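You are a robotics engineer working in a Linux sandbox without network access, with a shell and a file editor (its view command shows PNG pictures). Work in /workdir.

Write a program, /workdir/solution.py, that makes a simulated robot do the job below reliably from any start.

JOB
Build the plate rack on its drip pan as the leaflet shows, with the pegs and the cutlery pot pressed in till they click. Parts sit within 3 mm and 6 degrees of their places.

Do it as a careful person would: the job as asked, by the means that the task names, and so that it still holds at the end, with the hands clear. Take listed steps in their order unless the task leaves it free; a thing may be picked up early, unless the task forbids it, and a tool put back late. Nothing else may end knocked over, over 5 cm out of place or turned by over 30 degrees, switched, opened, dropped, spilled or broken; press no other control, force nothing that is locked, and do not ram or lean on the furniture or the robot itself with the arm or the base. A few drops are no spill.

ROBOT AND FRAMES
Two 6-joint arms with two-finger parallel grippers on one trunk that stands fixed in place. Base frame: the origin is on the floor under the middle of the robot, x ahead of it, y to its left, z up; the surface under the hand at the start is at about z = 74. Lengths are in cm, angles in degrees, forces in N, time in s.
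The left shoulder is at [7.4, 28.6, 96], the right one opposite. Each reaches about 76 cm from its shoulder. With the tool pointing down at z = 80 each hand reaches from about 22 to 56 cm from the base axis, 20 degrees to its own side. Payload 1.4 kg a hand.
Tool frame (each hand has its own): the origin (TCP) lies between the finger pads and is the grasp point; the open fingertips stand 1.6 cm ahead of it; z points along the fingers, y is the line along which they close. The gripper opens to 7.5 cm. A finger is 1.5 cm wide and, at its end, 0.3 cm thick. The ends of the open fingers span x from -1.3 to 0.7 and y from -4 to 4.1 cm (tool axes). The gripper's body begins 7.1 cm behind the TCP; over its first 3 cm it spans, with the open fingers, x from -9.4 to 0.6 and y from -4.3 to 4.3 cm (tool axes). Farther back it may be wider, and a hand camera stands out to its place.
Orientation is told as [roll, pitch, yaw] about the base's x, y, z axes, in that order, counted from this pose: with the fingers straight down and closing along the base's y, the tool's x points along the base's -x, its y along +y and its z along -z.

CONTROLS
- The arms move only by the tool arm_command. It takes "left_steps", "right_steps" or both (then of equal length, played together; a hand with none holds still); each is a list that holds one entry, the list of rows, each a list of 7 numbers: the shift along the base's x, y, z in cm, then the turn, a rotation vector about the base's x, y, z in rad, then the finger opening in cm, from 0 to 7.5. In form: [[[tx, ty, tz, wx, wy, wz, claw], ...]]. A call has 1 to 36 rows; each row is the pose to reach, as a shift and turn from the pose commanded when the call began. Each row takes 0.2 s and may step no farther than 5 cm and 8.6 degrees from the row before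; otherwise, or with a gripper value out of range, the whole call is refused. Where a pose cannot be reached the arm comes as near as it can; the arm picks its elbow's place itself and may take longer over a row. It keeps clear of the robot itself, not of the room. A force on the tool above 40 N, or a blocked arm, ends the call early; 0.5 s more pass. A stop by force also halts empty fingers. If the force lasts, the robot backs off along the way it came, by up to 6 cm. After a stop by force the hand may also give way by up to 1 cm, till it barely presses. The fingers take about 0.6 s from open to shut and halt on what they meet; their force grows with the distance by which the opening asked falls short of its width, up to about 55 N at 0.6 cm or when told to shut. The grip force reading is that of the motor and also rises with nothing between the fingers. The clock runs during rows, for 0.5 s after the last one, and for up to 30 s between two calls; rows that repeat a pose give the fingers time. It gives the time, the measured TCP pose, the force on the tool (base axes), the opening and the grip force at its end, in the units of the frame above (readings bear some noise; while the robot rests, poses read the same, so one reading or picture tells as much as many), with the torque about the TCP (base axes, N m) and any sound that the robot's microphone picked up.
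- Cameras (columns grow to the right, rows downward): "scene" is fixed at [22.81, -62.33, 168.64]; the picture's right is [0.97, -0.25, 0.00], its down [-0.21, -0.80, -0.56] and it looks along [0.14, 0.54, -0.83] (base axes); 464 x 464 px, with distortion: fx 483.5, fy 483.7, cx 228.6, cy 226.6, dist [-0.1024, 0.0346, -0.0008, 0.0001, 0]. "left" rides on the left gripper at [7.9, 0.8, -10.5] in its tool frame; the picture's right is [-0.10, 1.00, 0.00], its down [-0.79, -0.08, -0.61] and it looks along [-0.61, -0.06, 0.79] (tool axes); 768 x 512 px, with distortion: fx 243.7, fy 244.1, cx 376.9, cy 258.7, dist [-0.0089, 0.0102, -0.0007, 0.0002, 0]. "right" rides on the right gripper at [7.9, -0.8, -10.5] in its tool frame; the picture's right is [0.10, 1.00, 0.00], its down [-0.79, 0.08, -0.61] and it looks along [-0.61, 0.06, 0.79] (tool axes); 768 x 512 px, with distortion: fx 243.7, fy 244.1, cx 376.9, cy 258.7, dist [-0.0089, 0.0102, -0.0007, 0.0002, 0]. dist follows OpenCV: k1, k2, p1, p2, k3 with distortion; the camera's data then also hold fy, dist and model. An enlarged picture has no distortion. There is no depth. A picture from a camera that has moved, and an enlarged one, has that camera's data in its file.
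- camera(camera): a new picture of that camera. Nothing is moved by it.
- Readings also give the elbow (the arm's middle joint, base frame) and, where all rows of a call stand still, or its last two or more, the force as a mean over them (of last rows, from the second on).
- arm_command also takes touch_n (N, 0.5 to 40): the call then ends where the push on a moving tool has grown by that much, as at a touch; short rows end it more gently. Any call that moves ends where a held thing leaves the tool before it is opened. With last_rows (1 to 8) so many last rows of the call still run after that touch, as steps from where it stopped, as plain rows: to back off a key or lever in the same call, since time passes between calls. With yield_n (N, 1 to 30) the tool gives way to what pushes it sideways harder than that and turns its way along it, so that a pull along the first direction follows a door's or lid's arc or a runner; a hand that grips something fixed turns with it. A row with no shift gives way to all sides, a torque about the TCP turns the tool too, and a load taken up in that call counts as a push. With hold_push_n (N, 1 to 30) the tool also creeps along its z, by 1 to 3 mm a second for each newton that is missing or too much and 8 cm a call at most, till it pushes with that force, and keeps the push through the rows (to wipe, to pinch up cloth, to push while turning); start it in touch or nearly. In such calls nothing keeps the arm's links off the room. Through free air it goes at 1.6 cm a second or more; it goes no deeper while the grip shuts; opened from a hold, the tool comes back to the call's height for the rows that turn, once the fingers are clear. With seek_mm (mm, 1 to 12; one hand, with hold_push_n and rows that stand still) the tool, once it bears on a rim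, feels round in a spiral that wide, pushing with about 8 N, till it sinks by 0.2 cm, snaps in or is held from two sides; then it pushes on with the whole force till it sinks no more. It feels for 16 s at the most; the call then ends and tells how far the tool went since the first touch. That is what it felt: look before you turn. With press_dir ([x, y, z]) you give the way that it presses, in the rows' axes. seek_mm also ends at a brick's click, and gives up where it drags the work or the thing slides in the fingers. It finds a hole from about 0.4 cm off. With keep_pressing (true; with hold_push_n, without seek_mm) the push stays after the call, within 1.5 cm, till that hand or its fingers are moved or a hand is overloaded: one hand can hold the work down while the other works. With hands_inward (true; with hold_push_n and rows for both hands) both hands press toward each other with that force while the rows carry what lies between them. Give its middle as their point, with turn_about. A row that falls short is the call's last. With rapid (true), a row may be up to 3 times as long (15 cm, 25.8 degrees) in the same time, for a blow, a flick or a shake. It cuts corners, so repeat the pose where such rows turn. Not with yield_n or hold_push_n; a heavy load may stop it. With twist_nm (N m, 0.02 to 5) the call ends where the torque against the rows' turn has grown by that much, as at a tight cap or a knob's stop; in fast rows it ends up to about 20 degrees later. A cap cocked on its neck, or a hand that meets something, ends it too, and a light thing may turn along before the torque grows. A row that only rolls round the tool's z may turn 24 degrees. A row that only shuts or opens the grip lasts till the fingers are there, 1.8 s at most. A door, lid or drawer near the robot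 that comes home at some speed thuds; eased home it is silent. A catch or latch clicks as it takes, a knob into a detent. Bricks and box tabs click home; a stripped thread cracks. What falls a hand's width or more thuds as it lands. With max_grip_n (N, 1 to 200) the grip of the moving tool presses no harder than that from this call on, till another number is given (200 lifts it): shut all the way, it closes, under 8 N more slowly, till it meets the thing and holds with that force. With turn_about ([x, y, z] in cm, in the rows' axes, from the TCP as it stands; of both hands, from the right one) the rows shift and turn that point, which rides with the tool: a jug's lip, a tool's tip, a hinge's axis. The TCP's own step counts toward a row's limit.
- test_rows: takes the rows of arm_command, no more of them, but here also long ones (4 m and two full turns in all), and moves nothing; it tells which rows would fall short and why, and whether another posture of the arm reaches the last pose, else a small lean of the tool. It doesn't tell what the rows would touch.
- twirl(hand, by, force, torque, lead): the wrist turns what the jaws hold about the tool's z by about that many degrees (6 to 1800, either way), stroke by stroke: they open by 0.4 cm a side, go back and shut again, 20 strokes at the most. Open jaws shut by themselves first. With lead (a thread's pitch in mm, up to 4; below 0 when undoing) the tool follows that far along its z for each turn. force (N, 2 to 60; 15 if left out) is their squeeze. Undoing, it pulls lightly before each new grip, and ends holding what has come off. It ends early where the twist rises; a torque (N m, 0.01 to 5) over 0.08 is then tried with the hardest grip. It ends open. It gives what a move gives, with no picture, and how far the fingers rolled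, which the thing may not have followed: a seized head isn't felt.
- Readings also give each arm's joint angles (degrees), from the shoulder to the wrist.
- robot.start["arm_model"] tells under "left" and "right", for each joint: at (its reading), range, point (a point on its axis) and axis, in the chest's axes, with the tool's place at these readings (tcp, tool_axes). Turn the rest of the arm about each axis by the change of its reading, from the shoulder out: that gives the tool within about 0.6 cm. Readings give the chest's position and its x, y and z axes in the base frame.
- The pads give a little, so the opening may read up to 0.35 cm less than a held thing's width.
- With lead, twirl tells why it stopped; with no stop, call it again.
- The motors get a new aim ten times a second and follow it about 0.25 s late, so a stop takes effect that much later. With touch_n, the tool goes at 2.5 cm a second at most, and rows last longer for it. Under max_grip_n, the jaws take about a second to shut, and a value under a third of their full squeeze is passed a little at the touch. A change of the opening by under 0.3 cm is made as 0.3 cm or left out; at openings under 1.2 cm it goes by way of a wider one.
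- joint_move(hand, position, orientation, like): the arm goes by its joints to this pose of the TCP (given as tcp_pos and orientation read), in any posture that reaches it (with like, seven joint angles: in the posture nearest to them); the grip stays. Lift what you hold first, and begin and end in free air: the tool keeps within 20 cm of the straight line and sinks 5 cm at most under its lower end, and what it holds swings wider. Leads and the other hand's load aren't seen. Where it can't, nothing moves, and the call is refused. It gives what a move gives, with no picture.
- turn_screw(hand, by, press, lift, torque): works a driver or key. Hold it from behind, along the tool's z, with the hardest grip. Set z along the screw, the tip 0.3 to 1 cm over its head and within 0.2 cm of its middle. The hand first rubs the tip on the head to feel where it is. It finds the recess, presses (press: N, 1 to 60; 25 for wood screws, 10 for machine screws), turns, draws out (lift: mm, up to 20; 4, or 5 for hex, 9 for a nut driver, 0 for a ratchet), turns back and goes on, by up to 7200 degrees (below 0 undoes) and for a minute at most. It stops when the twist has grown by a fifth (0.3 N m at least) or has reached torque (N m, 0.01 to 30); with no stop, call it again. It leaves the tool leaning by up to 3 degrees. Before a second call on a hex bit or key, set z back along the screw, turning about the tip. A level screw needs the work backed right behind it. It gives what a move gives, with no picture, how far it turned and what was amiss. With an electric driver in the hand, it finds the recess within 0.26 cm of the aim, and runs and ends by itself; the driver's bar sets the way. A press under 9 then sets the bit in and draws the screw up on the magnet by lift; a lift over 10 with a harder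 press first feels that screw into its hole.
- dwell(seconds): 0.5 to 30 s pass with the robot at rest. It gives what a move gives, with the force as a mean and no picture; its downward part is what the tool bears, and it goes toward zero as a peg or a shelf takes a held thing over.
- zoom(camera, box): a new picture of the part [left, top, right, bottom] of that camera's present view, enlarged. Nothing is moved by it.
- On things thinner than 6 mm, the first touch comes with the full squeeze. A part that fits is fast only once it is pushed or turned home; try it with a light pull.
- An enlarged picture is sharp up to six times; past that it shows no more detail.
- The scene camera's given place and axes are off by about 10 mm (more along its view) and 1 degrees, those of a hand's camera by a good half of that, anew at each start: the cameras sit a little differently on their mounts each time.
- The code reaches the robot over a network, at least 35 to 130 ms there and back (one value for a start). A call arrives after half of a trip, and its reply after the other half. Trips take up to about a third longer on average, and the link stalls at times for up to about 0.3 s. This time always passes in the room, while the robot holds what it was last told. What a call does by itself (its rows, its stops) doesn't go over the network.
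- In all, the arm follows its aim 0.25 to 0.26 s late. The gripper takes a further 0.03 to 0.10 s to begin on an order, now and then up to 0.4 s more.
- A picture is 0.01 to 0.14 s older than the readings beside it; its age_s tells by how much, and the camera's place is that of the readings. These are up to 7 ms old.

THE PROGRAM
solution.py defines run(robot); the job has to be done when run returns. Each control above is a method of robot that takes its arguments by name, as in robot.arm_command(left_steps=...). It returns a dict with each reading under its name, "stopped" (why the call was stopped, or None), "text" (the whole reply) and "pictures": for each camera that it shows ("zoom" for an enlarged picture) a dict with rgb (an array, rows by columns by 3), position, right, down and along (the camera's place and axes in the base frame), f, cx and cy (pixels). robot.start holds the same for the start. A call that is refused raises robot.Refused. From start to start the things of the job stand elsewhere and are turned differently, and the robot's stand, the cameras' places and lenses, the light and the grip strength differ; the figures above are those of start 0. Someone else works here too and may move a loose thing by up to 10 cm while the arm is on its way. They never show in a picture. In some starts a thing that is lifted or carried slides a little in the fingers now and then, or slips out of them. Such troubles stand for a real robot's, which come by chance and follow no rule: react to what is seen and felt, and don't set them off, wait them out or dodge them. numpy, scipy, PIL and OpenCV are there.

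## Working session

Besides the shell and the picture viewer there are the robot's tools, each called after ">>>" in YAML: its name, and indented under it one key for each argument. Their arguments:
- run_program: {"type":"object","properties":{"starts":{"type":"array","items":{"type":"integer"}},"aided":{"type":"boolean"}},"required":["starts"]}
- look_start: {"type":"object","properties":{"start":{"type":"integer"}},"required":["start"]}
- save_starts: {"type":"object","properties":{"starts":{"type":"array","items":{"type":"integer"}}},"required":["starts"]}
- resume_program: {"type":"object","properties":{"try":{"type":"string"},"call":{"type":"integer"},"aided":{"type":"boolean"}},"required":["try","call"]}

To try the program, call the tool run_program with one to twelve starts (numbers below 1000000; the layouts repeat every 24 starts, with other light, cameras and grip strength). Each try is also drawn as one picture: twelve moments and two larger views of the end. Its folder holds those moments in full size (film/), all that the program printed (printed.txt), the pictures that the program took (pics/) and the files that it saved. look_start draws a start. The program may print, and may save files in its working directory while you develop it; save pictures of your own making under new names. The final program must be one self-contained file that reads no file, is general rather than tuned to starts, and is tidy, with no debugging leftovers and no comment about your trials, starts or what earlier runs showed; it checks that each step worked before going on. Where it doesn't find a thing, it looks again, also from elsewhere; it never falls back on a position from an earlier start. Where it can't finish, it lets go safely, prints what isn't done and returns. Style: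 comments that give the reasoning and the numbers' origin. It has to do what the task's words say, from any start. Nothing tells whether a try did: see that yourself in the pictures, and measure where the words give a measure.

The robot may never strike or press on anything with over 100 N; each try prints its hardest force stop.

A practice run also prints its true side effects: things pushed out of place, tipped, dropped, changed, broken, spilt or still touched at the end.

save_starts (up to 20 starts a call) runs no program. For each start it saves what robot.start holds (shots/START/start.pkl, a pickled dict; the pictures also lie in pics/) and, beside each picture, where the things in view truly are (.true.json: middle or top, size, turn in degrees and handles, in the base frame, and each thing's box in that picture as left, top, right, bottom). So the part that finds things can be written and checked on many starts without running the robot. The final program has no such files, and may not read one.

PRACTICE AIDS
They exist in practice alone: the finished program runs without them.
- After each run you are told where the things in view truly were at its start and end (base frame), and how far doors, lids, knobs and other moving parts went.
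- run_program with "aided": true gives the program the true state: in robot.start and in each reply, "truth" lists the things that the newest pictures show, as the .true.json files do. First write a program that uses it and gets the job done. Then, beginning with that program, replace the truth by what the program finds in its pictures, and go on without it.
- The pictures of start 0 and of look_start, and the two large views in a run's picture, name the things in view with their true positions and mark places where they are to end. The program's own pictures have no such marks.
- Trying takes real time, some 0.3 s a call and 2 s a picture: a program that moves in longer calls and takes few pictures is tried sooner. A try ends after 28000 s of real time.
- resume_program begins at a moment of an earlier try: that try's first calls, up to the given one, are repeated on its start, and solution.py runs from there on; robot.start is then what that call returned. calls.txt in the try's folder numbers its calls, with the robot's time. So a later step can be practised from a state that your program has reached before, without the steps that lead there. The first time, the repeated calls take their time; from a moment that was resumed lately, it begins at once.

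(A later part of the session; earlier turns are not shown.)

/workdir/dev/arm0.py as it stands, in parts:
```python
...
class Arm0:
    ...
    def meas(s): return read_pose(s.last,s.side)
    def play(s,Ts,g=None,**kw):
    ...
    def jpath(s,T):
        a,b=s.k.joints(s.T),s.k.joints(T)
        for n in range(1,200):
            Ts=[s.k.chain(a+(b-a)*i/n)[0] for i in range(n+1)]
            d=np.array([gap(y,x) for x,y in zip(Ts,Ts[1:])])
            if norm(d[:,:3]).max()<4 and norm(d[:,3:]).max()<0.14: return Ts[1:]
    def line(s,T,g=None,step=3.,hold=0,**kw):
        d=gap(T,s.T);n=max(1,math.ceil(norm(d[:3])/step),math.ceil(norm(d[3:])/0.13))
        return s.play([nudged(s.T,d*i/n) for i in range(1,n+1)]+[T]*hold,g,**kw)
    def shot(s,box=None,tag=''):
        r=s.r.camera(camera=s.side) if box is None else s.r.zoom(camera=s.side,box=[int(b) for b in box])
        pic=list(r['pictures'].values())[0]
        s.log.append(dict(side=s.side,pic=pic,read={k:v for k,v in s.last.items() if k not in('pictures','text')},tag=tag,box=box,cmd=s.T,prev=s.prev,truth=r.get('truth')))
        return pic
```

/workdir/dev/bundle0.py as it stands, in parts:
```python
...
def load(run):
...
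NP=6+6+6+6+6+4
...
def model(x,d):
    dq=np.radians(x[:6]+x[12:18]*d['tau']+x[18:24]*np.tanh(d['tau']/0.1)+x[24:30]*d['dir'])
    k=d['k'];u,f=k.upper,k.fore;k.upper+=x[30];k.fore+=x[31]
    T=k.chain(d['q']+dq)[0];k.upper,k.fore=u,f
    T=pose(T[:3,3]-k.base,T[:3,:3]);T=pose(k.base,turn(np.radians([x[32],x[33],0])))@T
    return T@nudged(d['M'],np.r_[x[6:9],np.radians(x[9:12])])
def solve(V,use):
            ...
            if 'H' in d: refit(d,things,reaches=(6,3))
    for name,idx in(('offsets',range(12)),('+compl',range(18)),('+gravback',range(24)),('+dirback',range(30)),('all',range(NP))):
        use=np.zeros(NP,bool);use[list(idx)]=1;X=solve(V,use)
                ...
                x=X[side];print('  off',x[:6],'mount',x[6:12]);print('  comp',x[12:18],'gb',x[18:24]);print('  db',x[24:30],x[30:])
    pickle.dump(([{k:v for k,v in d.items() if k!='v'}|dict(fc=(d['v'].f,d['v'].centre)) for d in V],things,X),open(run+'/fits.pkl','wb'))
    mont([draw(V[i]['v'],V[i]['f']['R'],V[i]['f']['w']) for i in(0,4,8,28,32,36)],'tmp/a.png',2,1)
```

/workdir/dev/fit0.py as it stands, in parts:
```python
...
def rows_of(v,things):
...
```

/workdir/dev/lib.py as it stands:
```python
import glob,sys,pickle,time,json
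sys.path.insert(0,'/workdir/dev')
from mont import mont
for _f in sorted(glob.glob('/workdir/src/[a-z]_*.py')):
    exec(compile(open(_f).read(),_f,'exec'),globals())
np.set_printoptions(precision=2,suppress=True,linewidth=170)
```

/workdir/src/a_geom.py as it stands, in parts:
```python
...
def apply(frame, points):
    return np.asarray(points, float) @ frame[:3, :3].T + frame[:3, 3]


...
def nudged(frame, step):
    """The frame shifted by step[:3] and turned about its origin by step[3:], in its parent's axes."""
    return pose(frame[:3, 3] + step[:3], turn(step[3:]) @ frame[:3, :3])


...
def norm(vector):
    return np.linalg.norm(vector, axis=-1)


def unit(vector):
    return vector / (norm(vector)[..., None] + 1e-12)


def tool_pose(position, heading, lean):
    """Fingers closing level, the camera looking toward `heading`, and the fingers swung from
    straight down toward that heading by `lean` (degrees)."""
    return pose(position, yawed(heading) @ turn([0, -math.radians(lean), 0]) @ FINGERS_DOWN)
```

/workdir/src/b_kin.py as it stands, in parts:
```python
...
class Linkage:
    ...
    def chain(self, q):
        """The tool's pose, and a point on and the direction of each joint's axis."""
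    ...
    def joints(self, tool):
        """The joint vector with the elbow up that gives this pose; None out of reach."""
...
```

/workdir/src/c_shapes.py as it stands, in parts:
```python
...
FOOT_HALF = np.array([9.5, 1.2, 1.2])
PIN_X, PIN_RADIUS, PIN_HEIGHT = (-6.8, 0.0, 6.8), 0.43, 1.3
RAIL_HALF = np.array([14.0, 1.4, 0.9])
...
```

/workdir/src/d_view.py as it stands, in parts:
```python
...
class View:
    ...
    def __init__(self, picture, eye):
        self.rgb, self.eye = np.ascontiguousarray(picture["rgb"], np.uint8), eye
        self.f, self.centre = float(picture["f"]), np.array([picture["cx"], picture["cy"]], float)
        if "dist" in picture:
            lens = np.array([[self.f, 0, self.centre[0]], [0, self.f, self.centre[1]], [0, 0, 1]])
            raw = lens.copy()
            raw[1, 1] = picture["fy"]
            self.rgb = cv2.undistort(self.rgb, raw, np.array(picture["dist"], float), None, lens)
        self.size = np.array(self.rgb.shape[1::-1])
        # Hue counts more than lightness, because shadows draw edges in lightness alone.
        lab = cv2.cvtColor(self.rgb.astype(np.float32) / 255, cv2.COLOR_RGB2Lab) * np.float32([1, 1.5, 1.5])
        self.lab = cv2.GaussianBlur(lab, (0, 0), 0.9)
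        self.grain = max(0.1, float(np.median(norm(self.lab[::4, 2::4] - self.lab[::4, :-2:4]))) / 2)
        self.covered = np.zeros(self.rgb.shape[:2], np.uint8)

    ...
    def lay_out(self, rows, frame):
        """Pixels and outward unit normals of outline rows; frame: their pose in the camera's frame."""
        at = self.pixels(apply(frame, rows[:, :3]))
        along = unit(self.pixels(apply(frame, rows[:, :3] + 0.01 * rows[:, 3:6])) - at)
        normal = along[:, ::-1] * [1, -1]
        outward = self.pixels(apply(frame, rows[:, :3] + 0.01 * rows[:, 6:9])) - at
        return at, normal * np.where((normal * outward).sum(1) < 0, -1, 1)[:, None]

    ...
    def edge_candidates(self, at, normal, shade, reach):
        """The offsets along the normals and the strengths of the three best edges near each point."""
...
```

```bash
cd /workdir && cat > dev/bundle1.py <<'EOF'
from bundle0 import *
run=sys.argv[1];V,things=load(run);old,_,X=pickle.load(open(run+'/fits.pkl','rb'))
names=['fL','cxL','cyL','k1L','fR','cxR','cyR','k1R','panx','pany','panz','footw','footh','footl','railw','railh','raill','pegr']
ng=len(names)+3*len(things)
g=np.zeros(ng);sg=np.r_[[.02,5,5,.02]*2,[.3]*10,[.04,.04,.005]*len(things)]
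def geo(P,O,ids,g):
    P=P.copy()
    for i,(k,T) in enumerate(things):
        m=ids==i
        if not m.any(): continue
        L=apply(inv(T),P[m]);o=O[m]@T[:3,:3];s=np.sign(L)
        if k=='pan': L+=s*g[8:11]
        if k=='foot': L[:,1]+=s[:,1]*(abs(L[:,1])>1.15)*g[11];L[:,2]+=(L[:,2]>2.3)*g[12];L[:,0]+=s[:,0]*(abs(L[:,0])>9.45)*g[13]
        if 'rail' in k: L[:,1]+=s[:,1]*(abs(L[:,1])>1.35)*g[14];L[:,2]+=(L[:,2]>1.75)*g[15];L[:,0]+=s[:,0]*(abs(L[:,0])>13.95)*g[16]
        if 'peg' in k: L+=o*g[17]
        d=g[18+3*i:21+3*i];P[m]=apply(nudged(T,np.r_[d[0],d[1],0,0,0,d[2]]),L)
    return P
def proj(d,eye,P,g):
    j=0 if d['side']=='left' else 4;v=d['v'];L=apply(inv(eye),P);x=L[:,:2]/L[:,2:]
    return v.centre+g[j+1:j+3]+v.f*(1+g[j])*x*(1+g[j+3]*(x**2).sum(1,keepdims=True))
for d,o in zip(V,old): d['v'].eye=model(X[d['side']],d)
V=[d for d,o in zip(V,old) if 'H' in o]
for it in range(4):
    H=np.diag(1/sg**2);b=-g/sg**2;keep=[]
    for d in V:
        v=d['v'];R,ids=rows_of(v,things);f=lambda e,gg:proj(d,e,geo(R[:,:3],R[:,6:9],ids,gg),gg)
        _,n=v.lay_out(R,inv(v.eye));at=f(v.eye,g);reach=6 if it==0 else 3
        off,st=v.edge_candidates(at,n,R[:,9],reach)
        Jc=np.array([((f(nudged(v.eye,e*1e-4),g)-at)*n).sum(1)/1e-4 for e in np.eye(6)]).T
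        Jg=np.array([((f(v.eye,g+e*1e-4)-at)*n).sum(1)/1e-4 for e in np.eye(ng)]).T
        y=np.zeros(6)
        for sig in np.geomspace(reach/2,.9,6):
            r=off-(Jc@y)[:,None];w=st**2*np.exp(-r**2/2/sig**2);w/=w.sum(1,keepdims=True)+.05;ws=w.sum(1)
            Hc=Jc.T@(Jc*ws[:,None])+np.diag([1,1,1,1e3,1e3,1e3]);y+=np.linalg.solve(Hc,Jc.T@(w*r).sum(1))
        r=off-(Jc@y)[:,None];B=Jg.T@(Jc*ws[:,None]);Hi=np.linalg.inv(Hc)
        H+=(Jg.T@(Jg*ws[:,None])-B@Hi@B.T)/10;b+=(Jg.T@(w*r).sum(1)-B@Hi@Jc.T@(w*r).sum(1))/10
        keep.append((d,y,Hi@B.T,ws.mean(),np.sqrt((w*r*r).sum()/ws.sum())));d['H']=Hc;d['n']=len(ws)
    dg=np.linalg.solve(H,b);g+=dg
    for d,y,K,_,_ in keep: d['v'].eye=nudged(d['v'].eye,y-K@dg)
    print(it,np.mean([k[3:] for k in keep],0),{n:round(float(x),3) for n,x in zip(names,g)})
print(np.sqrt(np.diag(np.linalg.inv(H)))[:18].round(3).tolist())
for d in V:
    d['eye']=d['v'].eye;S=np.linalg.inv(d['H']/d['n']*40)+np.diag([.03]*3+[.001]*3)**2;d['Ls']=np.linalg.cholesky(np.linalg.inv(S)).T
for name,idx in(('offsets',range(12)),('+compl',range(18)),('+gravback',range(24)),('all',range(NP))):
    use=np.zeros(NP,bool);use[list(idx)]=1;X=solve(V,use)
    for side in X:
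        G=np.array([gap(model(X[side],d),d['eye'])*[1,1,1,57.3,57.3,57.3] for d in V if d['side']==side and 'H' in d])
        print(name,side,'mad',np.median(np.abs(G),0)*1.48)
        if name in('all',):
            x=X[side];print('  off',x[:6],'mount',x[6:12]);print('  comp',x[12:18],'gb',x[18:24]);print('  db',x[24:30],x[30:])
EOF
export OMP_NUM_THREADS=1; python3 dev/bundle1.py runs/006_start1 & python3 dev/bundle1.py runs/006_start4 > tmp/b4.txt; wait; cat tmp/b4.txt
```

```text
0 [0.8  0.81] {'fL': -0.002, 'cxL': -0.422, 'cyL': -0.532, 'k1L': -0.0, 'fR': 0.003, 'cxR': -0.155, 'cyR': 0.604, 'k1R': 0.001, 'panx': -0.002, 'pany': -0.008, 'panz': 0.014, 'footw': -0.025, 'footh': -0.155, 'footl': -0.045, 'railw': 0.003, 'railh': -0.03, 'raill': -0.013, 'pegr': -0.017}
1 [0.83 0.66] {'fL': -0.004, 'cxL': -0.593, 'cyL': -1.424, 'k1L': -0.0, 'fR': 0.003, 'cxR': -0.19, 'cyR': 0.615, 'k1R': 0.001, 'panx': -0.005, 'pany': -0.006, 'panz': -0.004, 'footw': -0.036, 'footh': -0.246, 'footl': -0.06, 'railw': 0.008, 'railh': -0.053, 'raill': -0.008, 'pegr': -0.019}
2 [0.84 0.6 ] {'fL': -0.003, 'cxL': -0.646, 'cyL': -1.62, 'k1L': 0.0, 'fR': 0.004, 'cxR': -0.106, 'cyR': 0.525, 'k1R': 0.001, 'panx': -0.0, 'pany': -0.001, 'panz': -0.033, 'footw': -0.038, 'footh': -0.291, 'footl': -0.067, 'railw': 0.011, 'railh': -0.06, 'raill': -0.005, 'pegr': -0.019}
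3 [0.84 0.59] {'fL': -0.003, 'cxL': -0.613, 'cyL': -1.563, 'k1L': 0.0, 'fR': 0.004, 'cxR': -0.035, 'cyR': 0.517, 'k1R': 0.001, 'panx': 0.003, 'pany': 0.004, 'panz': -0.041, 'footw': -0.038, 'footh': -0.304, 'footl': -0.068, 'railw': 0.011, 'railh': -0.059, 'raill': -0.005, 'pegr': -0.02}
[0.002, 0.294, 0.729, 0.001, 0.002, 0.422, 0.767, 0.001, 0.012, 0.01, 0.018, 0.004, 0.01, 0.01, 0.004, 0.01, 0.014, 0.003]
offsets left mad [0.22 0.19 0.15 0.41 0.23 0.12]
offsets right mad [0.17 0.17 0.38 0.28 0.37 0.14]
+compl left mad [0.21 0.14 0.12 0.42 0.31 0.12]
+compl right mad [0.17 0.13 0.37 0.22 0.43 0.14]
+gravback left mad [0.21 0.14 0.12 0.43 0.32 0.13]
+gravback right mad [0.16 0.13 0.37 0.28 0.39 0.14]
all left mad [0.12 0.19 0.13 0.44 0.22 0.11]
  off [-0.12 -0.05 -0.03 -1.06 -0.08  1.69] mount [ 0.01 -0.01 -0.61 -0.17 -0.74  0.42]
  comp [ 0.    0.03 -0.01  0.45 -1.24  0.05] gb [ 0.   -0.01 -0.01  0.05  0.15  0.49]
  db [ 0.07  0.01  0.03  0.02 -0.04 -0.04] [-0.31 -0.22 -0.13  0.01]
all right mad [0.14 0.15 0.26 0.34 0.31 0.11]
  off [ 0.28  1.63 -0.53  1.21 -1.13  2.27] mount [-0.17  0.2  -0.11 -0.04  0.22  0.36]
  comp [ 0.    0.01 -0.32  1.23 -0.25  0.02] gb [-0.    0.4  -0.13 -0.03  0.32  0.24]
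  db [-0.04  0.75  0.36 -0.04 -0.09 -0.07] [-0.09 -0.35  0.19 -1.35]
0 [0.84 0.65] {'fL': 0.0, 'cxL': -0.253, 'cyL': -0.191, 'k1L': 0.001, 'fR': 0.0, 'cxR': -0.234, 'cyR': -0.423, 'k1R': 0.001, 'panx': 0.029, 'pany': 0.028, 'panz': -0.023, 'footw': -0.011, 'footh': -0.172, 'footl': -0.046, 'railw': 0.004, 'railh': -0.038, 'raill': -0.014, 'pegr': -0.012}
1 [0.86 0.53] {'fL': -0.0, 'cxL': -0.319, 'cyL': -0.272, 'k1L': 0.001, 'fR': 0.001, 'cxR': -0.349, 'cyR': -0.468, 'k1R': 0.001, 'panx': 0.033, 'pany': 0.027, 'panz': -0.03, 'footw': -0.035, 'footh': -0.258, 'footl': -0.061, 'railw': 0.005, 'railh': -0.046, 'raill': -0.014, 'pegr': -0.012}
2 [0.87 0.48] {'fL': -0.0, 'cxL': -0.31, 'cyL': -0.381, 'k1L': 0.001, 'fR': 0.001, 'cxR': -0.343, 'cyR': -0.349, 'k1R': 0.001, 'panx': 0.032, 'pany': 0.029, 'panz': -0.021, 'footw': -0.039, 'footh': -0.283, 'footl': -0.065, 'railw': 0.005, 'railh': -0.045, 'raill': -0.013, 'pegr': -0.012}
3 [0.87 0.47] {'fL': -0.0, 'cxL': -0.332, 'cyL': -0.333, 'k1L': 0.001, 'fR': 0.001, 'cxR': -0.328, 'cyR': -0.337, 'k1R': 0.001, 'panx': 0.031, 'pany': 0.029, 'panz': -0.018, 'footw': -0.039, 'footh': -0.29, 'footl': -0.065, 'railw': 0.005, 'railh': -0.044, 'raill': -0.012, 'pegr': -0.012}
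[0.002, 0.315, 0.747, 0.001, 0.001, 0.372, 0.687, 0.001, 0.012, 0.012, 0.02, 0.005, 0.012, 0.014, 0.004, 0.009, 0.014, 0.002]
offsets left mad [0.4  0.26 0.2  0.56 0.58 0.12]
offsets right mad [0.43 0.1  0.34 0.25 1.34 0.11]
+compl left mad [0.25 0.29 0.14 0.55 0.53 0.08]
+compl right mad [0.2  0.13 0.28 0.31 0.67 0.16]
+gravback left mad [0.23 0.29 0.14 0.54 0.53 0.08]
+gravback right mad [0.2  0.13 0.28 0.28 0.62 0.15]
all left mad [0.16 0.22 0.05 0.17 0.19 0.16]
  off [-0.12 -0.43  1.66 -2.12  1.52 -1.4 ] mount [-0.46  0.06  0.31  0.05  0.47 -0.42]
  comp [ 0.    0.05 -0.17  0.28  0.31  0.01] gb [-0.   -0.11  0.4   0.09  0.12  0.1 ]
  db [ 0.12 -0.08 -0.07 -0.02 -0.04 -0.02] [-0.18 -0.21 -0.11 -0.61]
all right mad [0.05 0.14 0.08 0.11 0.14 0.08]
  off [ 0.1   0.54 -1.42 -0.88  0.51  0.6 ] mount [ 0.83 -0.19 -0.55  0.67 -0.29  0.27]
  comp [-0.    0.02  0.37 -0.16  1.93 -0.01] gb [-0.    0.13 -0.35  0.02 -0.15 -0.07]
  db [-0.04  0.04  0.07 -0.   -0.02 -0.03] [-0.21 -0.26 -0.28 -1.28]
```

```bash
cd /workdir && sed -i 's/^FOOT_HALF = .*/FOOT_HALF = np.array([9.45, 1.16, 1.05])/; s/PIN_HEIGHT = (-6.8, 0.0, 6.8), 0.43, 1.3/PIN_HEIGHT = (-6.8, 0.0, 6.8), 0.43, 1.6/; s/^RAIL_HALF = .*/RAIL_HALF = np.array([14.0, 1.4, 0.89])/' src/c_shapes.py && sed -i 's/np.array(\[picture\["cx"\], picture\["cy"\]\], float)$/np.array([picture["cx"], picture["cy"]], float) - 0.33/' src/d_view.py && sed -i "s/^for name,idx in((.offsets.,range(12)),(.+compl.,range(18)),(.+gravback.,range(24)),(.all.,range(NP))):/pickle.dump([{k:v for k,v in d.items() if k!='v'} for d in V],open(run+'\/fits2.pkl','wb'));sys.exit()\n&/; s/^g=np.zeros(ng);sg=np.r_\[\[.02,5,5,.02\]\*2/g=np.zeros(ng);sg=np.r_[[1e-5,.01,.01,1e-5]*2/" dev/bundle1.py && export OMP_NUM_THREADS=1
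(python3 dev/bundle0.py runs/006_start1; python3 dev/bundle1.py runs/006_start1;python3 dev/bundle0.py runs/006_start0; python3 dev/bundle1.py runs/006_start0) | grep '^3' & (python3 dev/bundle0.py runs/006_start4; python3 dev/bundle1.py runs/006_start4;python3 dev/bundle0.py runs/006_start8; python3 dev/bundle1.py runs/006_start8) | grep '^3'; wait
cat > dev/model1.py <<'EOF'
from bundle0 import *
def basis(d):
    T,P,A=d['k'].chain(d['q']);C=T@d['M'];c=C[:3,3];tw=lambda p,a:np.r_[np.cross(a,c-p),a]*np.pi/180
    J=[tw(p,a) for p,a in zip(P,A)];q=d['q'];tau=d['tau'];B={}
    B['off']=[j*1.5 for j in J]
    B['mount']=[np.r_[T[:3,i],0,0,0]*.5 for i in range(3)]+[np.r_[0,0,0,T[:3,i]]*.01 for i in range(3)]
    B['comp']=[j*t*s for j,t,s in zip(J,tau,(0,.3,.3,1,1,1))][1:]
    B['gb']=[j*np.tanh(t/.1)*.3 for j,t in zip(J,tau)][3:]
    B['db']=[j*t*.2 for j,t in zip(J,d['dir'])]
    B['err']=[j*np.degrees(t)*.5 for j,t in zip(J,d['err'])]
    B['len']=[np.r_[unit(P[2]-P[1]),0,0,0]*.2,np.r_[unit(P[3]-P[2]),0,0,0]*.2]
    B['btilt']=[tw(P[0],a) for a in np.eye(3)[:2]]
    B['bshift']=[np.r_[a,0,0,0]*.5 for a in np.eye(3)]
    B['h1']=[j*f(x) for j,x in zip(J,q) for f in(np.sin,np.cos)]
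    B['h2']=[j*f(2*x)*.5 for j,x in zip(J,q) for f in(np.sin,np.cos)]
    B['gain']=[j*(x-m) for j,x,m in zip(J,q,(0,.4,1.6,1,0,0))]
    B['skew']=[tw(P[i],np.cross(A[i],unit(P[i+1]-P[i])))*.5 for i in(1,2,3)]+[tw(P[i],unit(P[i+1]-P[i]))*.5 for i in(1,2,3)]+[tw(P[4],T[:3,i])*.5 for i in(0,1)]
    return B
data=[]
for r in(0,1,4,8):
    V=pickle.load(open(f'runs/006_start{r}/fits2.pkl','rb'))
    for side in('left','right'): data.append([(basis(d),gap(d['eye'],d['C']),d['Ls']) for d in V if d['side']==side])
def trial(keys,show=False):
    E=[];Z=[]
    for W in data:
        A=np.array([np.array(sum((b[k] for k in keys),[])).T for b,_,_ in W]);y=np.array([w[1] for w in W]);L=np.array([w[2] for w in W])
        LA=L@A;Ly=np.einsum('nij,nj->ni',L,y);w=np.ones(len(W))
        for it in range(6):
            Hs=np.einsum('nij,nik->njk',LA,LA)*w[:,None,None];bs=np.einsum('nij,ni->nj',LA,Ly)*w[:,None];H=Hs.sum(0)+np.eye(A.shape[2])*2;x=np.linalg.solve(H,bs.sum(0))
            z=norm(Ly-LA@x);w=1/(1+(z/4)**2)
        xs=np.array([np.linalg.solve(H-Hs[i],bs.sum(0)-bs[i]) for i in range(len(W))])
        e=y-np.einsum('nij,nj->ni',A,xs);E.append(e);Z.append(np.median(norm(np.einsum('nij,nj->ni',L,e))))
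        if show:
            i=0;s=''
            for k in keys: n=len(W[0][0][k]);s+=f' {k}{x[i:i+n].round(1)}';i+=n
            print(s)
    print(keys[2:],np.median(abs(np.vstack(E)),0)*1.48*[1,1,1,57,57,57],np.array(Z))
base=['off','mount'];trial(base)
for k in data[0][0][0]:
    if k not in base: trial(base+[k])
print();base+=['btilt','bshift'];trial(base)
for k in data[0][0][0]:
    if k not in base: trial(base+[k])
EOF
python3 dev/model1.py
```

```text
3 [0.86 0.49] {'fL': -0.0, 'cxL': -0.0, 'cyL': -0.0, 'k1L': 0.0, 'fR': -0.0, 'cxR': -0.0, 'cyR': 0.0, 'k1R': 0.0, 'panx': 0.042, 'pany': 0.032, 'panz': -0.033, 'footw': -0.0, 'footh': 0.007, 'footl': -0.004, 'railw': 0.009, 'railh': -0.027, 'raill': -0.002, 'pegr': -0.019}
3 [0.87 0.46] {'fL': 0.0, 'cxL': -0.0, 'cyL': -0.0, 'k1L': 0.0, 'fR': -0.0, 'cxR': -0.0, 'cyR': -0.0, 'k1R': -0.0, 'panx': 0.028, 'pany': 0.039, 'panz': -0.043, 'footw': -0.004, 'footh': 0.018, 'footl': -0.035, 'railw': -0.002, 'railh': -0.011, 'raill': 0.005, 'pegr': -0.01}
3 [0.87 0.46] {'fL': -0.0, 'cxL': -0.0, 'cyL': 0.0, 'k1L': 0.0, 'fR': 0.0, 'cxR': 0.0, 'cyR': 0.0, 'k1R': 0.0, 'panx': 0.027, 'pany': 0.031, 'panz': -0.012, 'footw': 0.002, 'footh': 0.01, 'footl': -0.006, 'railw': 0.005, 'railh': -0.024, 'raill': -0.003, 'pegr': -0.012}
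3 [0.84 0.58] {'fL': 0.0, 'cxL': 0.0, 'cyL': -0.0, 'k1L': -0.0, 'fR': 0.0, 'cxR': -0.0, 'cyR': -0.0, 'k1R': 0.0, 'panx': -0.004, 'pany': 0.001, 'panz': -0.077, 'footw': -0.014, 'footh': 0.031, 'footl': 0.0, 'railw': -0.003, 'railh': -0.007, 'raill': 0.001, 'pegr': -0.011}
[] [0.3  0.17 0.21 0.34 0.63 0.15] [5.53 5.81 3.92 4.25 6.15 6.95 6.1  3.95]
['comp'] [0.23 0.17 0.16 0.36 0.49 0.16] [5.59 5.34 3.3  4.32 4.7  4.86 6.11 3.57]
['gb'] [0.29 0.16 0.2  0.36 0.6  0.15] [5.27 5.48 3.9  3.83 6.16 6.8  5.88 3.88]
['db'] [0.27 0.17 0.2  0.34 0.59 0.15] [5.16 5.63 3.9  4.56 5.96 6.34 5.26 4.34]
['err'] [0.28 0.17 0.2  0.34 0.56 0.15] [5.48 5.65 3.63 3.9  6.24 7.   6.35 4.23]
['len'] [0.25 0.17 0.16 0.38 0.52 0.16] [5.75 6.01 3.35 4.4  4.97 5.7  5.57 3.97]
['btilt'] [0.2  0.2  0.16 0.3  0.35 0.15] [4.88 5.84 3.96 2.31 5.42 3.28 4.9  2.88]
['bshift'] [0.24 0.11 0.14 0.33 0.56 0.14] [2.46 3.43 2.98 3.67 4.81 6.05 4.55 3.75]
['h1'] [0.24 0.15 0.18 0.36 0.5  0.17] [6.06 4.88 3.13 4.26 4.45 5.05 6.54 3.78]
['h2'] [0.23 0.14 0.17 0.34 0.51 0.18] [5.79 4.85 3.34 4.31 4.57 5.15 5.44 3.02]
['gain'] [0.22 0.14 0.18 0.37 0.52 0.17] [5.63 5.08 3.07 4.21 4.27 5.39 6.   4.23]
['skew'] [0.27 0.18 0.18 0.35 0.56 0.17] [4.8  5.69 3.95 4.58 6.08 5.98 6.58 3.69]

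['btilt', 'bshift'] [0.08 0.09 0.08 0.17 0.16 0.15] [2.29 2.54 2.21 1.94 2.75 2.27 4.19 2.61]
['btilt', 'bshift', 'comp'] [0.07 0.07 0.08 0.14 0.15 0.15] [2.18 2.25 1.9  1.92 2.39 2.3  4.34 3.04]
['btilt', 'bshift', 'gb'] [0.08 0.08 0.08 0.14 0.15 0.14] [2.26 2.56 1.93 1.85 2.23 2.38 4.15 2.73]
['btilt', 'bshift', 'db'] [0.07 0.09 0.09 0.15 0.15 0.13] [2.53 2.29 2.08 1.9  2.11 1.84 4.11 3.  ]
['btilt', 'bshift', 'err'] [0.07 0.09 0.08 0.14 0.16 0.14] [2.83 2.46 2.27 2.   2.44 2.09 4.28 2.82]
['btilt', 'bshift', 'len'] [0.08 0.08 0.08 0.17 0.16 0.15] [2.3  2.57 2.21 2.05 2.63 2.3  4.13 2.72]
['btilt', 'bshift', 'h1'] [0.07 0.08 0.08 0.16 0.19 0.12] [2.4  2.18 2.31 1.96 2.27 1.97 4.4  2.91]
['btilt', 'bshift', 'h2'] [0.07 0.08 0.08 0.16 0.19 0.13] [2.67 2.26 2.31 2.05 2.31 2.29 4.43 2.97]
['btilt', 'bshift', 'gain'] [0.07 0.08 0.08 0.15 0.18 0.12] [2.39 2.35 2.19 1.73 2.15 2.2  4.27 3.3 ]
['btilt', 'bshift', 'skew'] [0.08 0.09 0.09 0.16 0.16 0.15] [2.39 2.7  2.25 1.92 2.84 2.2  3.84 2.93]
```

```bash
cd /workdir && sed -i '/^base=\[/,$d' dev/model1.py && echo "trial(['off','mount','btilt','bshift','comp','gb','db'],True);trial(['off','mount','btilt','bshift','comp'],True)" >> dev/model1.py && python3 dev/model1.py
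cat > solution.py <<'EOF'
import sys; sys.path.insert(0,'/workdir/dev')
from arm0 import *
def run(robot):
    log=[];t0=time.time();rec=[]
    L=Arm0(robot,'left',log);R=Arm0(robot,'right',log);L.g=R.g=7.5
    L.play(L.jpath(tool_pose([28,40,100],0,10)));R.play(R.jpath(tool_pose([28,-40,100],0,10)))
    T={}
    for t in robot.start['truth']: T.setdefault(t['name'],[]).append(t)
    pan=np.array(T['drip pan'][0]['centre'])
    def note(tag):
        r=L.last;rec.append(dict(tag=tag,cmd=L.T,read={k:v for k,v in r.items() if k!='pictures'}))
        print(tag,gap(L.meas(),L.T)*[1,1,1,57,57,57],'dq',np.degrees(L.k.joints(L.meas())-L.k.joints(L.T)).round(1),'F',r.get('left_mean force'),r['left_torque'])
    for dx,h,l in((-3,-30,5),(3,-30,35),(0,-90,30)):
        p=pan[:2]+[dx,0]
        L.play(L.jpath(tool_pose([*p,88],h,l)),0)
        L.line(tool_pose([*p,78],h,l),hold=2);note('free')
        L.shot([96,0,672,384],'press')
        for z in(77,76,75.5,75,74.5,74,73,72):
            L.line(tool_pose([*p,z],h,l),hold=3);note(z)
            if L.last['stopped']: break
            if z in(74,72):L.shot([96,0,672,384],'press')
        if L.last['stopped']: L.T=L.meas()
        for z in(75,76,78): L.line(tool_pose([*p,z],h,l),hold=3);note(z)
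        L.line(tool_pose([*p,88],h,l))
    pickle.dump(dict(log=log,start=robot.start,rec=rec),open('log.pkl','wb'))
EOF
```

```text
 off[-0.3 -0.2 -0.1 -1.   1.   3.1] mount[-0.8 -0.2 -0.2  0.3  0.1  1.2] btilt[-0.3 -0.3] bshift[-0.9 -1.  -0.1] comp[ 0.1  0.3  0.  -0.   0. ] gb[0.3 0.6 0. ] db[-0.  -0.1 -0.1 -0.2 -0.3 -0.2]
 off[ 0.7 -0.4 -0.1 -1.1 -2.1  0.4] mount[ 0.4 -0.4 -1.5 -0.7 -0.6  0.2] btilt[-0.2 -0.5] bshift[-1.4  0.7 -0.1] comp[0.2 0.3 0.2 0.2 0. ] gb[0.3 0.5 0. ] db[-0.  -0.2 -0.   0.  -0.5 -0.4]
 off[ 0.   0.1 -0.2 -0.7 -0.   1.3] mount[-0.2 -0.  -0.7 -0.2 -1.   0.5] btilt[-0.2 -0.8] bshift[-0.9 -0.3 -0.1] comp[ 0.1  0.2  0.3 -0.1  0. ] gb[0.3 0.4 0. ] db[ 0.  -0.   0.  -0.  -0.3 -0.2]
 off[ 0.2  0.3 -0.2  0.3 -0.7  1.6] mount[-0.4  0.4 -0.1 -0.1  0.6  0.5] btilt[ 0.  -1.1] bshift[ 0.5  0.1 -0.5] comp[ 0.1  0.   0.4 -0.   0. ] gb[0.1 0.8 0. ] db[-0.1 -0.1 -0.  -0.1 -0.4 -0.3]
 off[-0.2 -0.   0.2 -1.   1.  -1.1] mount[-0.9  0.1  1.1 -0.1  1.1 -0.5] btilt[-0.1 -1. ] bshift[-1.2  0.  -0.4] comp[ 0.2  0.   0.3  0.4 -0. ] gb[ 0.2  0.3 -0. ] db[ 0.1 -0.2 -0.1 -0.1 -0.4 -0.3]
 off[-0.1  0.7 -0.6 -0.7  0.3  0.4] mount[ 1.8 -0.5 -0.4  1.  -0.2  0.2] btilt[-0.3 -1.4] bshift[-1.2 -0.5  0.3] comp[ 0.   0.5  0.   0.4 -0. ] gb[ 0.2  0.2 -0. ] db[-0.3 -0.   0.  -0.1 -0.3 -0.3]
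 off[-0.4 -0.4  0.  -0.7  1.3  1.1] mount[ 0.3  0.8  0.2 -0.2 -0.2  0.3] btilt[-1.2  0.1] bshift[-0.6 -0.  -0.1] comp[ 0.1  0.   0.2 -0.2 -0. ] gb[ 0.1 -0.1 -0. ] db[-0.1 -0.4 -0.1 -0.1 -0.2 -0.3]
 off[ 0.2  0.  -0.6 -0.4 -0.6 -0.2] mount[-1.9  0.5  1.5 -0.5 -0.  -0.2] btilt[ 0.2 -0.9] bshift[-0.4 -0.  -0. ] comp[ 0.3  0.7 -0.3 -0.1  0. ] gb[0.9 0.6 0. ] db[ 0.1  0.1  0.3  0.1 -0.2 -0.2]
['btilt', 'bshift', 'comp', 'gb', 'db'] [0.07 0.08 0.07 0.11 0.14 0.11] [1.98 1.86 1.69 1.63 1.97 1.77 3.8  2.88]
 off[-0.3 -0.3  0.  -1.   1.   3. ] mount[-0.8 -0.1 -0.3  0.2  0.1  1.2] btilt[-0.3 -0.3] bshift[-0.8 -1.  -0.1] comp[0.2 0.3 0.4 0.9 0. ]
 off[ 0.7 -0.5 -0.4 -1.  -2.1  0.4] mount[ 0.3 -0.4 -1.7 -0.7 -0.5  0.2] btilt[-0.1 -0.5] bshift[-1.3  0.8 -0.6] comp[0.2 0.4 0.3 1.1 0. ]
 off[ 0.   0.1 -0.3 -0.7 -0.   1.3] mount[-0.2 -0.  -0.7 -0.2 -1.   0.5] btilt[-0.2 -0.8] bshift[-0.9 -0.3 -0. ] comp[0.1 0.3 0.5 0.7 0. ]
 off[ 0.2  0.4 -0.1  0.3 -0.7  1.6] mount[-0.4  0.4 -0.1 -0.1  0.7  0.5] btilt[ 0.  -1.1] bshift[ 0.5  0.  -0.5] comp[ 0.1 -0.   0.3  1.   0. ]
 off[-0.2  0.  -0.  -0.9  1.  -1.2] mount[-0.9  0.1  1.1 -0.   1.  -0.5] btilt[-0.1 -1. ] bshift[-1.2  0.1 -0.5] comp[ 0.2  0.1  0.4  1.2 -0. ]
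 off[-0.1  0.7 -0.4 -0.6  0.3  0.3] mount[ 1.8 -0.4 -0.6  1.  -0.1  0.2] btilt[-0.2 -1.4] bshift[-1.1 -0.4  0.1] comp[ 0.   0.4  0.   0.6 -0. ]
 off[-0.4 -0.4 -0.  -0.7  1.3  1.1] mount[ 0.4  0.7  0.2 -0.2 -0.3  0.3] btilt[-1.1  0.2] bshift[-0.5 -0.  -0.1] comp[ 0.1  0.1  0.2 -0.2 -0. ]
 off[ 0.2  0.1 -0.7 -0.3 -0.6 -0.3] mount[-1.9  0.4  1.5 -0.5  0.  -0.2] btilt[ 0.1 -0.8] bshift[-0.5  0.   0. ] comp[ 0.2  0.7 -0.2  0.5  0. ]
['btilt', 'bshift', 'comp'] [0.07 0.07 0.08 0.14 0.15 0.15] [2.18 2.25 1.9  1.92 2.39 2.3  4.34 3.04]
```

>>> run_program:
  starts: [4]
  aided: true

```text
start 4: the program ran to its end; ended at 56 s after 44 calls; force stops 3, the hardest at 50 N; side effects: none; picture: runs/009_start4/film.png
truly, at the start (base frame, cm): drip pan middle [44.7, 15.4, 74.7], turned -85.0 degrees; rack foot middle [34.0, 36.3, 76.6], turned -89.0 degrees; rack foot middle [33.9, 41.5, 76.6], turned -89.0 degrees; plain rail middle [37.9, 46.9, 75.7], turned 1.0 degrees; plain rail middle [47.8, 70.3, 74.9], turned -2.0 degrees; green rail middle [41.2, 56.8, 75.7], turned 22.0 degrees; long peg middle [53.0, -7.4, 80.7], turned -85.0 degrees; long peg middle [53.5, -13.4, 80.7], turned -85.0 degrees; long peg middle [54.0, -19.4, 80.7], turned -85.0 degrees; long peg middle [54.5, -25.4, 80.7], turned -85.0 degrees; long peg middle [46.8, -7.9, 80.7], turned -85.0 degrees; long peg middle [47.3, -13.9, 80.7], turned -85.0 degrees; long peg middle [47.8, -19.9, 80.7], turned -85.0 degrees; long peg middle [48.3, -25.9, 80.7], turned -85.0 degrees; short peg middle [40.5, -8.4, 78.7], turned -85.0 degrees; short peg middle [41.0, -14.4, 78.7], turned -85.0 degrees
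truly, at the end (base frame, cm): drip pan middle [44.7, 15.4, 74.7], turned -85.0 degrees; rack foot middle [34.0, 36.3, 76.6], turned -89.0 degrees; rack foot middle [33.9, 41.5, 76.6], turned -89.0 degrees; plain rail middle [37.9, 46.9, 75.7], turned 1.0 degrees; plain rail middle [47.8, 70.3, 74.9], turned -2.0 degrees; green rail middle [41.2, 56.8, 75.7], turned 22.0 degrees; long peg middle [53.0, -7.4, 80.7], turned -85.0 degrees; long peg middle [53.5, -13.4, 80.7], turned -85.0 degrees; long peg middle [54.0, -19.4, 80.7], turned -85.0 degrees; long peg middle [54.5, -25.4, 80.7], turned -85.0 degrees; long peg middle [46.8, -7.9, 80.7], turned -85.0 degrees; long peg middle [47.3, -13.9, 80.7], turned -85.0 degrees; long peg middle [47.8, -19.9, 80.7], turned -85.0 degrees; long peg middle [48.3, -25.9, 80.7], turned -85.0 degrees; short peg middle [40.5, -8.4, 78.7], turned -85.0 degrees; short peg middle [41.0, -14.4, 78.7], turned -85.0 degrees
  0.2  0.3 -0.1] F [0.3, -0.35, 0.97] [0.01, 0.0, 0.04]
76 [-0.4   0.12 -0.35  0.45  0.78  0.1 ] dq [-0.1  0.2  0.3  0.4  0.3 -0.1] F [-3.26, 1.09, 8.56] [0.01, 0.05, 0.02]
75.5 [-0.13 -0.12  0.04  0.16 -0.21 -0.03] dq [-0.3 -0.2  0.4 -0.3  0.3 -0.1] F [-6.72, 2.93, 17.27] [-0.02, 0.04, 0.0]
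75 [ 0.34 -0.2   0.42 -0.22 -1.02 -0.07] dq [-0.2 -0.4  0.  -0.6  0.1 -0. ] F [-12.32, 4.64, 26.39] [0.04, 0.04, 0.04]
STOP stopped in row 2 (left hand): the force on the tool passed its limit at 40 N (the readings are from after the stop); the commanded pose is now the measured one
74.5 [ 0.7  -0.34  1.15 -0.77 -1.97 -0.06] dq [-0.1 -1.4  0.1 -0.8 -0.1 -0.1] F None [-0.02, 0.07, -0.01]
75 [ 0.71 -0.24  0.54 -0.49 -1.33 -0.02] dq [ 0.  -0.2 -0.6 -0.6 -0.1 -0. ] F [-6.51, 2.24, 12.82] [0.0, -0.02, -0.02]
76 [-0.09 -0.02 -0.22  0.06  0.43 -0.11] dq [-0.   0.4 -0.2  0.3 -0.1  0. ] F [2.74, -0.94, -1.43] [-0.03, -0.05, 0.05]
78 [-0.2   0.08 -0.15  0.26  0.77 -0.01] dq [ 0.   0.2 -0.3  0.9 -0.   0. ] F [1.06, -0.44, -1.65] [-0.03, 0.01, 0.04]
free [-0.17  0.1  -0.23  0.9  -0.08  0.35] dq [-0.3 -0.1  0.7 -0.7  1.  -0.6] F [0.21, -0.43, 1.31] [0.04, 0.03, 0.02]
77 [-0.26  0.06 -0.22  0.9   0.    0.2 ] dq [-0.4 -0.2  0.7 -0.6  0.9 -0.5] F [-0.15, 0.23, 1.26] [0.01, 0.04, 0.03]
76 [-0.21  0.09 -0.02  0.9   0.09  0.35] dq [-0.3 -0.3  0.5 -0.1  0.9 -0.6] F [-2.21, 1.29, 6.42] [0.05, -0.05, -0.03]
75.5 [-0.28  0.01  0.38  0.4   0.43  0.35] dq [-0.2 -0.8  0.2  0.8  0.4 -0.6] F [-4.62, 3.02, 15.13] [0.05, -0.04, -0.04]
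75 [-0.33  0.01  0.78  0.1   0.6   0.45] dq [-0.1 -1.3  0.2  1.4  0.  -0.6] F [-4.07, 4.81, 24.31] [0.13, -0.05, -0.05]
74.5 [-0.46  0.05  1.01 -0.12  1.29  0.74] dq [ 0.1 -1.5 -0.1  2.4 -0.3 -0.8] F [-5.11, 6.27, 29.36] [0.09, -0.06, -0.05]
74 [-0.55  0.06  1.28 -0.23  1.63  0.94] dq [ 0.1 -1.9 -0.1  3.1 -0.5 -1. ] F [-5.66, 7.76, 35.45] [0.12, -0.13, -0.13]
STOP stopped in row 2 (left hand): the force on the tool passed its limit at 50 N (the readings are from after the stop); the commanded pose is now the measured one
73 [-0.3   0.01  2.9  -0.82  1.36  1.48] dq [ 0.3 -4.2 -0.4  5.  -1.  -1.5] F None [0.1, -0.03, -0.01]
75 [-0.49  0.01  0.49 -0.22  1.55  0.99] dq [ 0.1 -0.7 -0.1  1.7 -0.5 -1.2] F [-2.69, 6.3, 29.93] [0.13, 0.0, 0.01]
76 [-0.25 -0.03 -0.09 -0.31  0.86  0.59] dq [ 0.1  0.1  0.1  0.2 -0.4 -0.7] F [-2.15, 3.62, 15.42] [0.0, -0.03, 0.03]
78 [-0.4   0.03 -0.92  0.29  0.95  0.05] dq [-0.1  1.2  0.4 -0.6  0.1 -0.2] F [-0.01, 0.12, -1.93] [-0.04, 0.0, 0.04]
```

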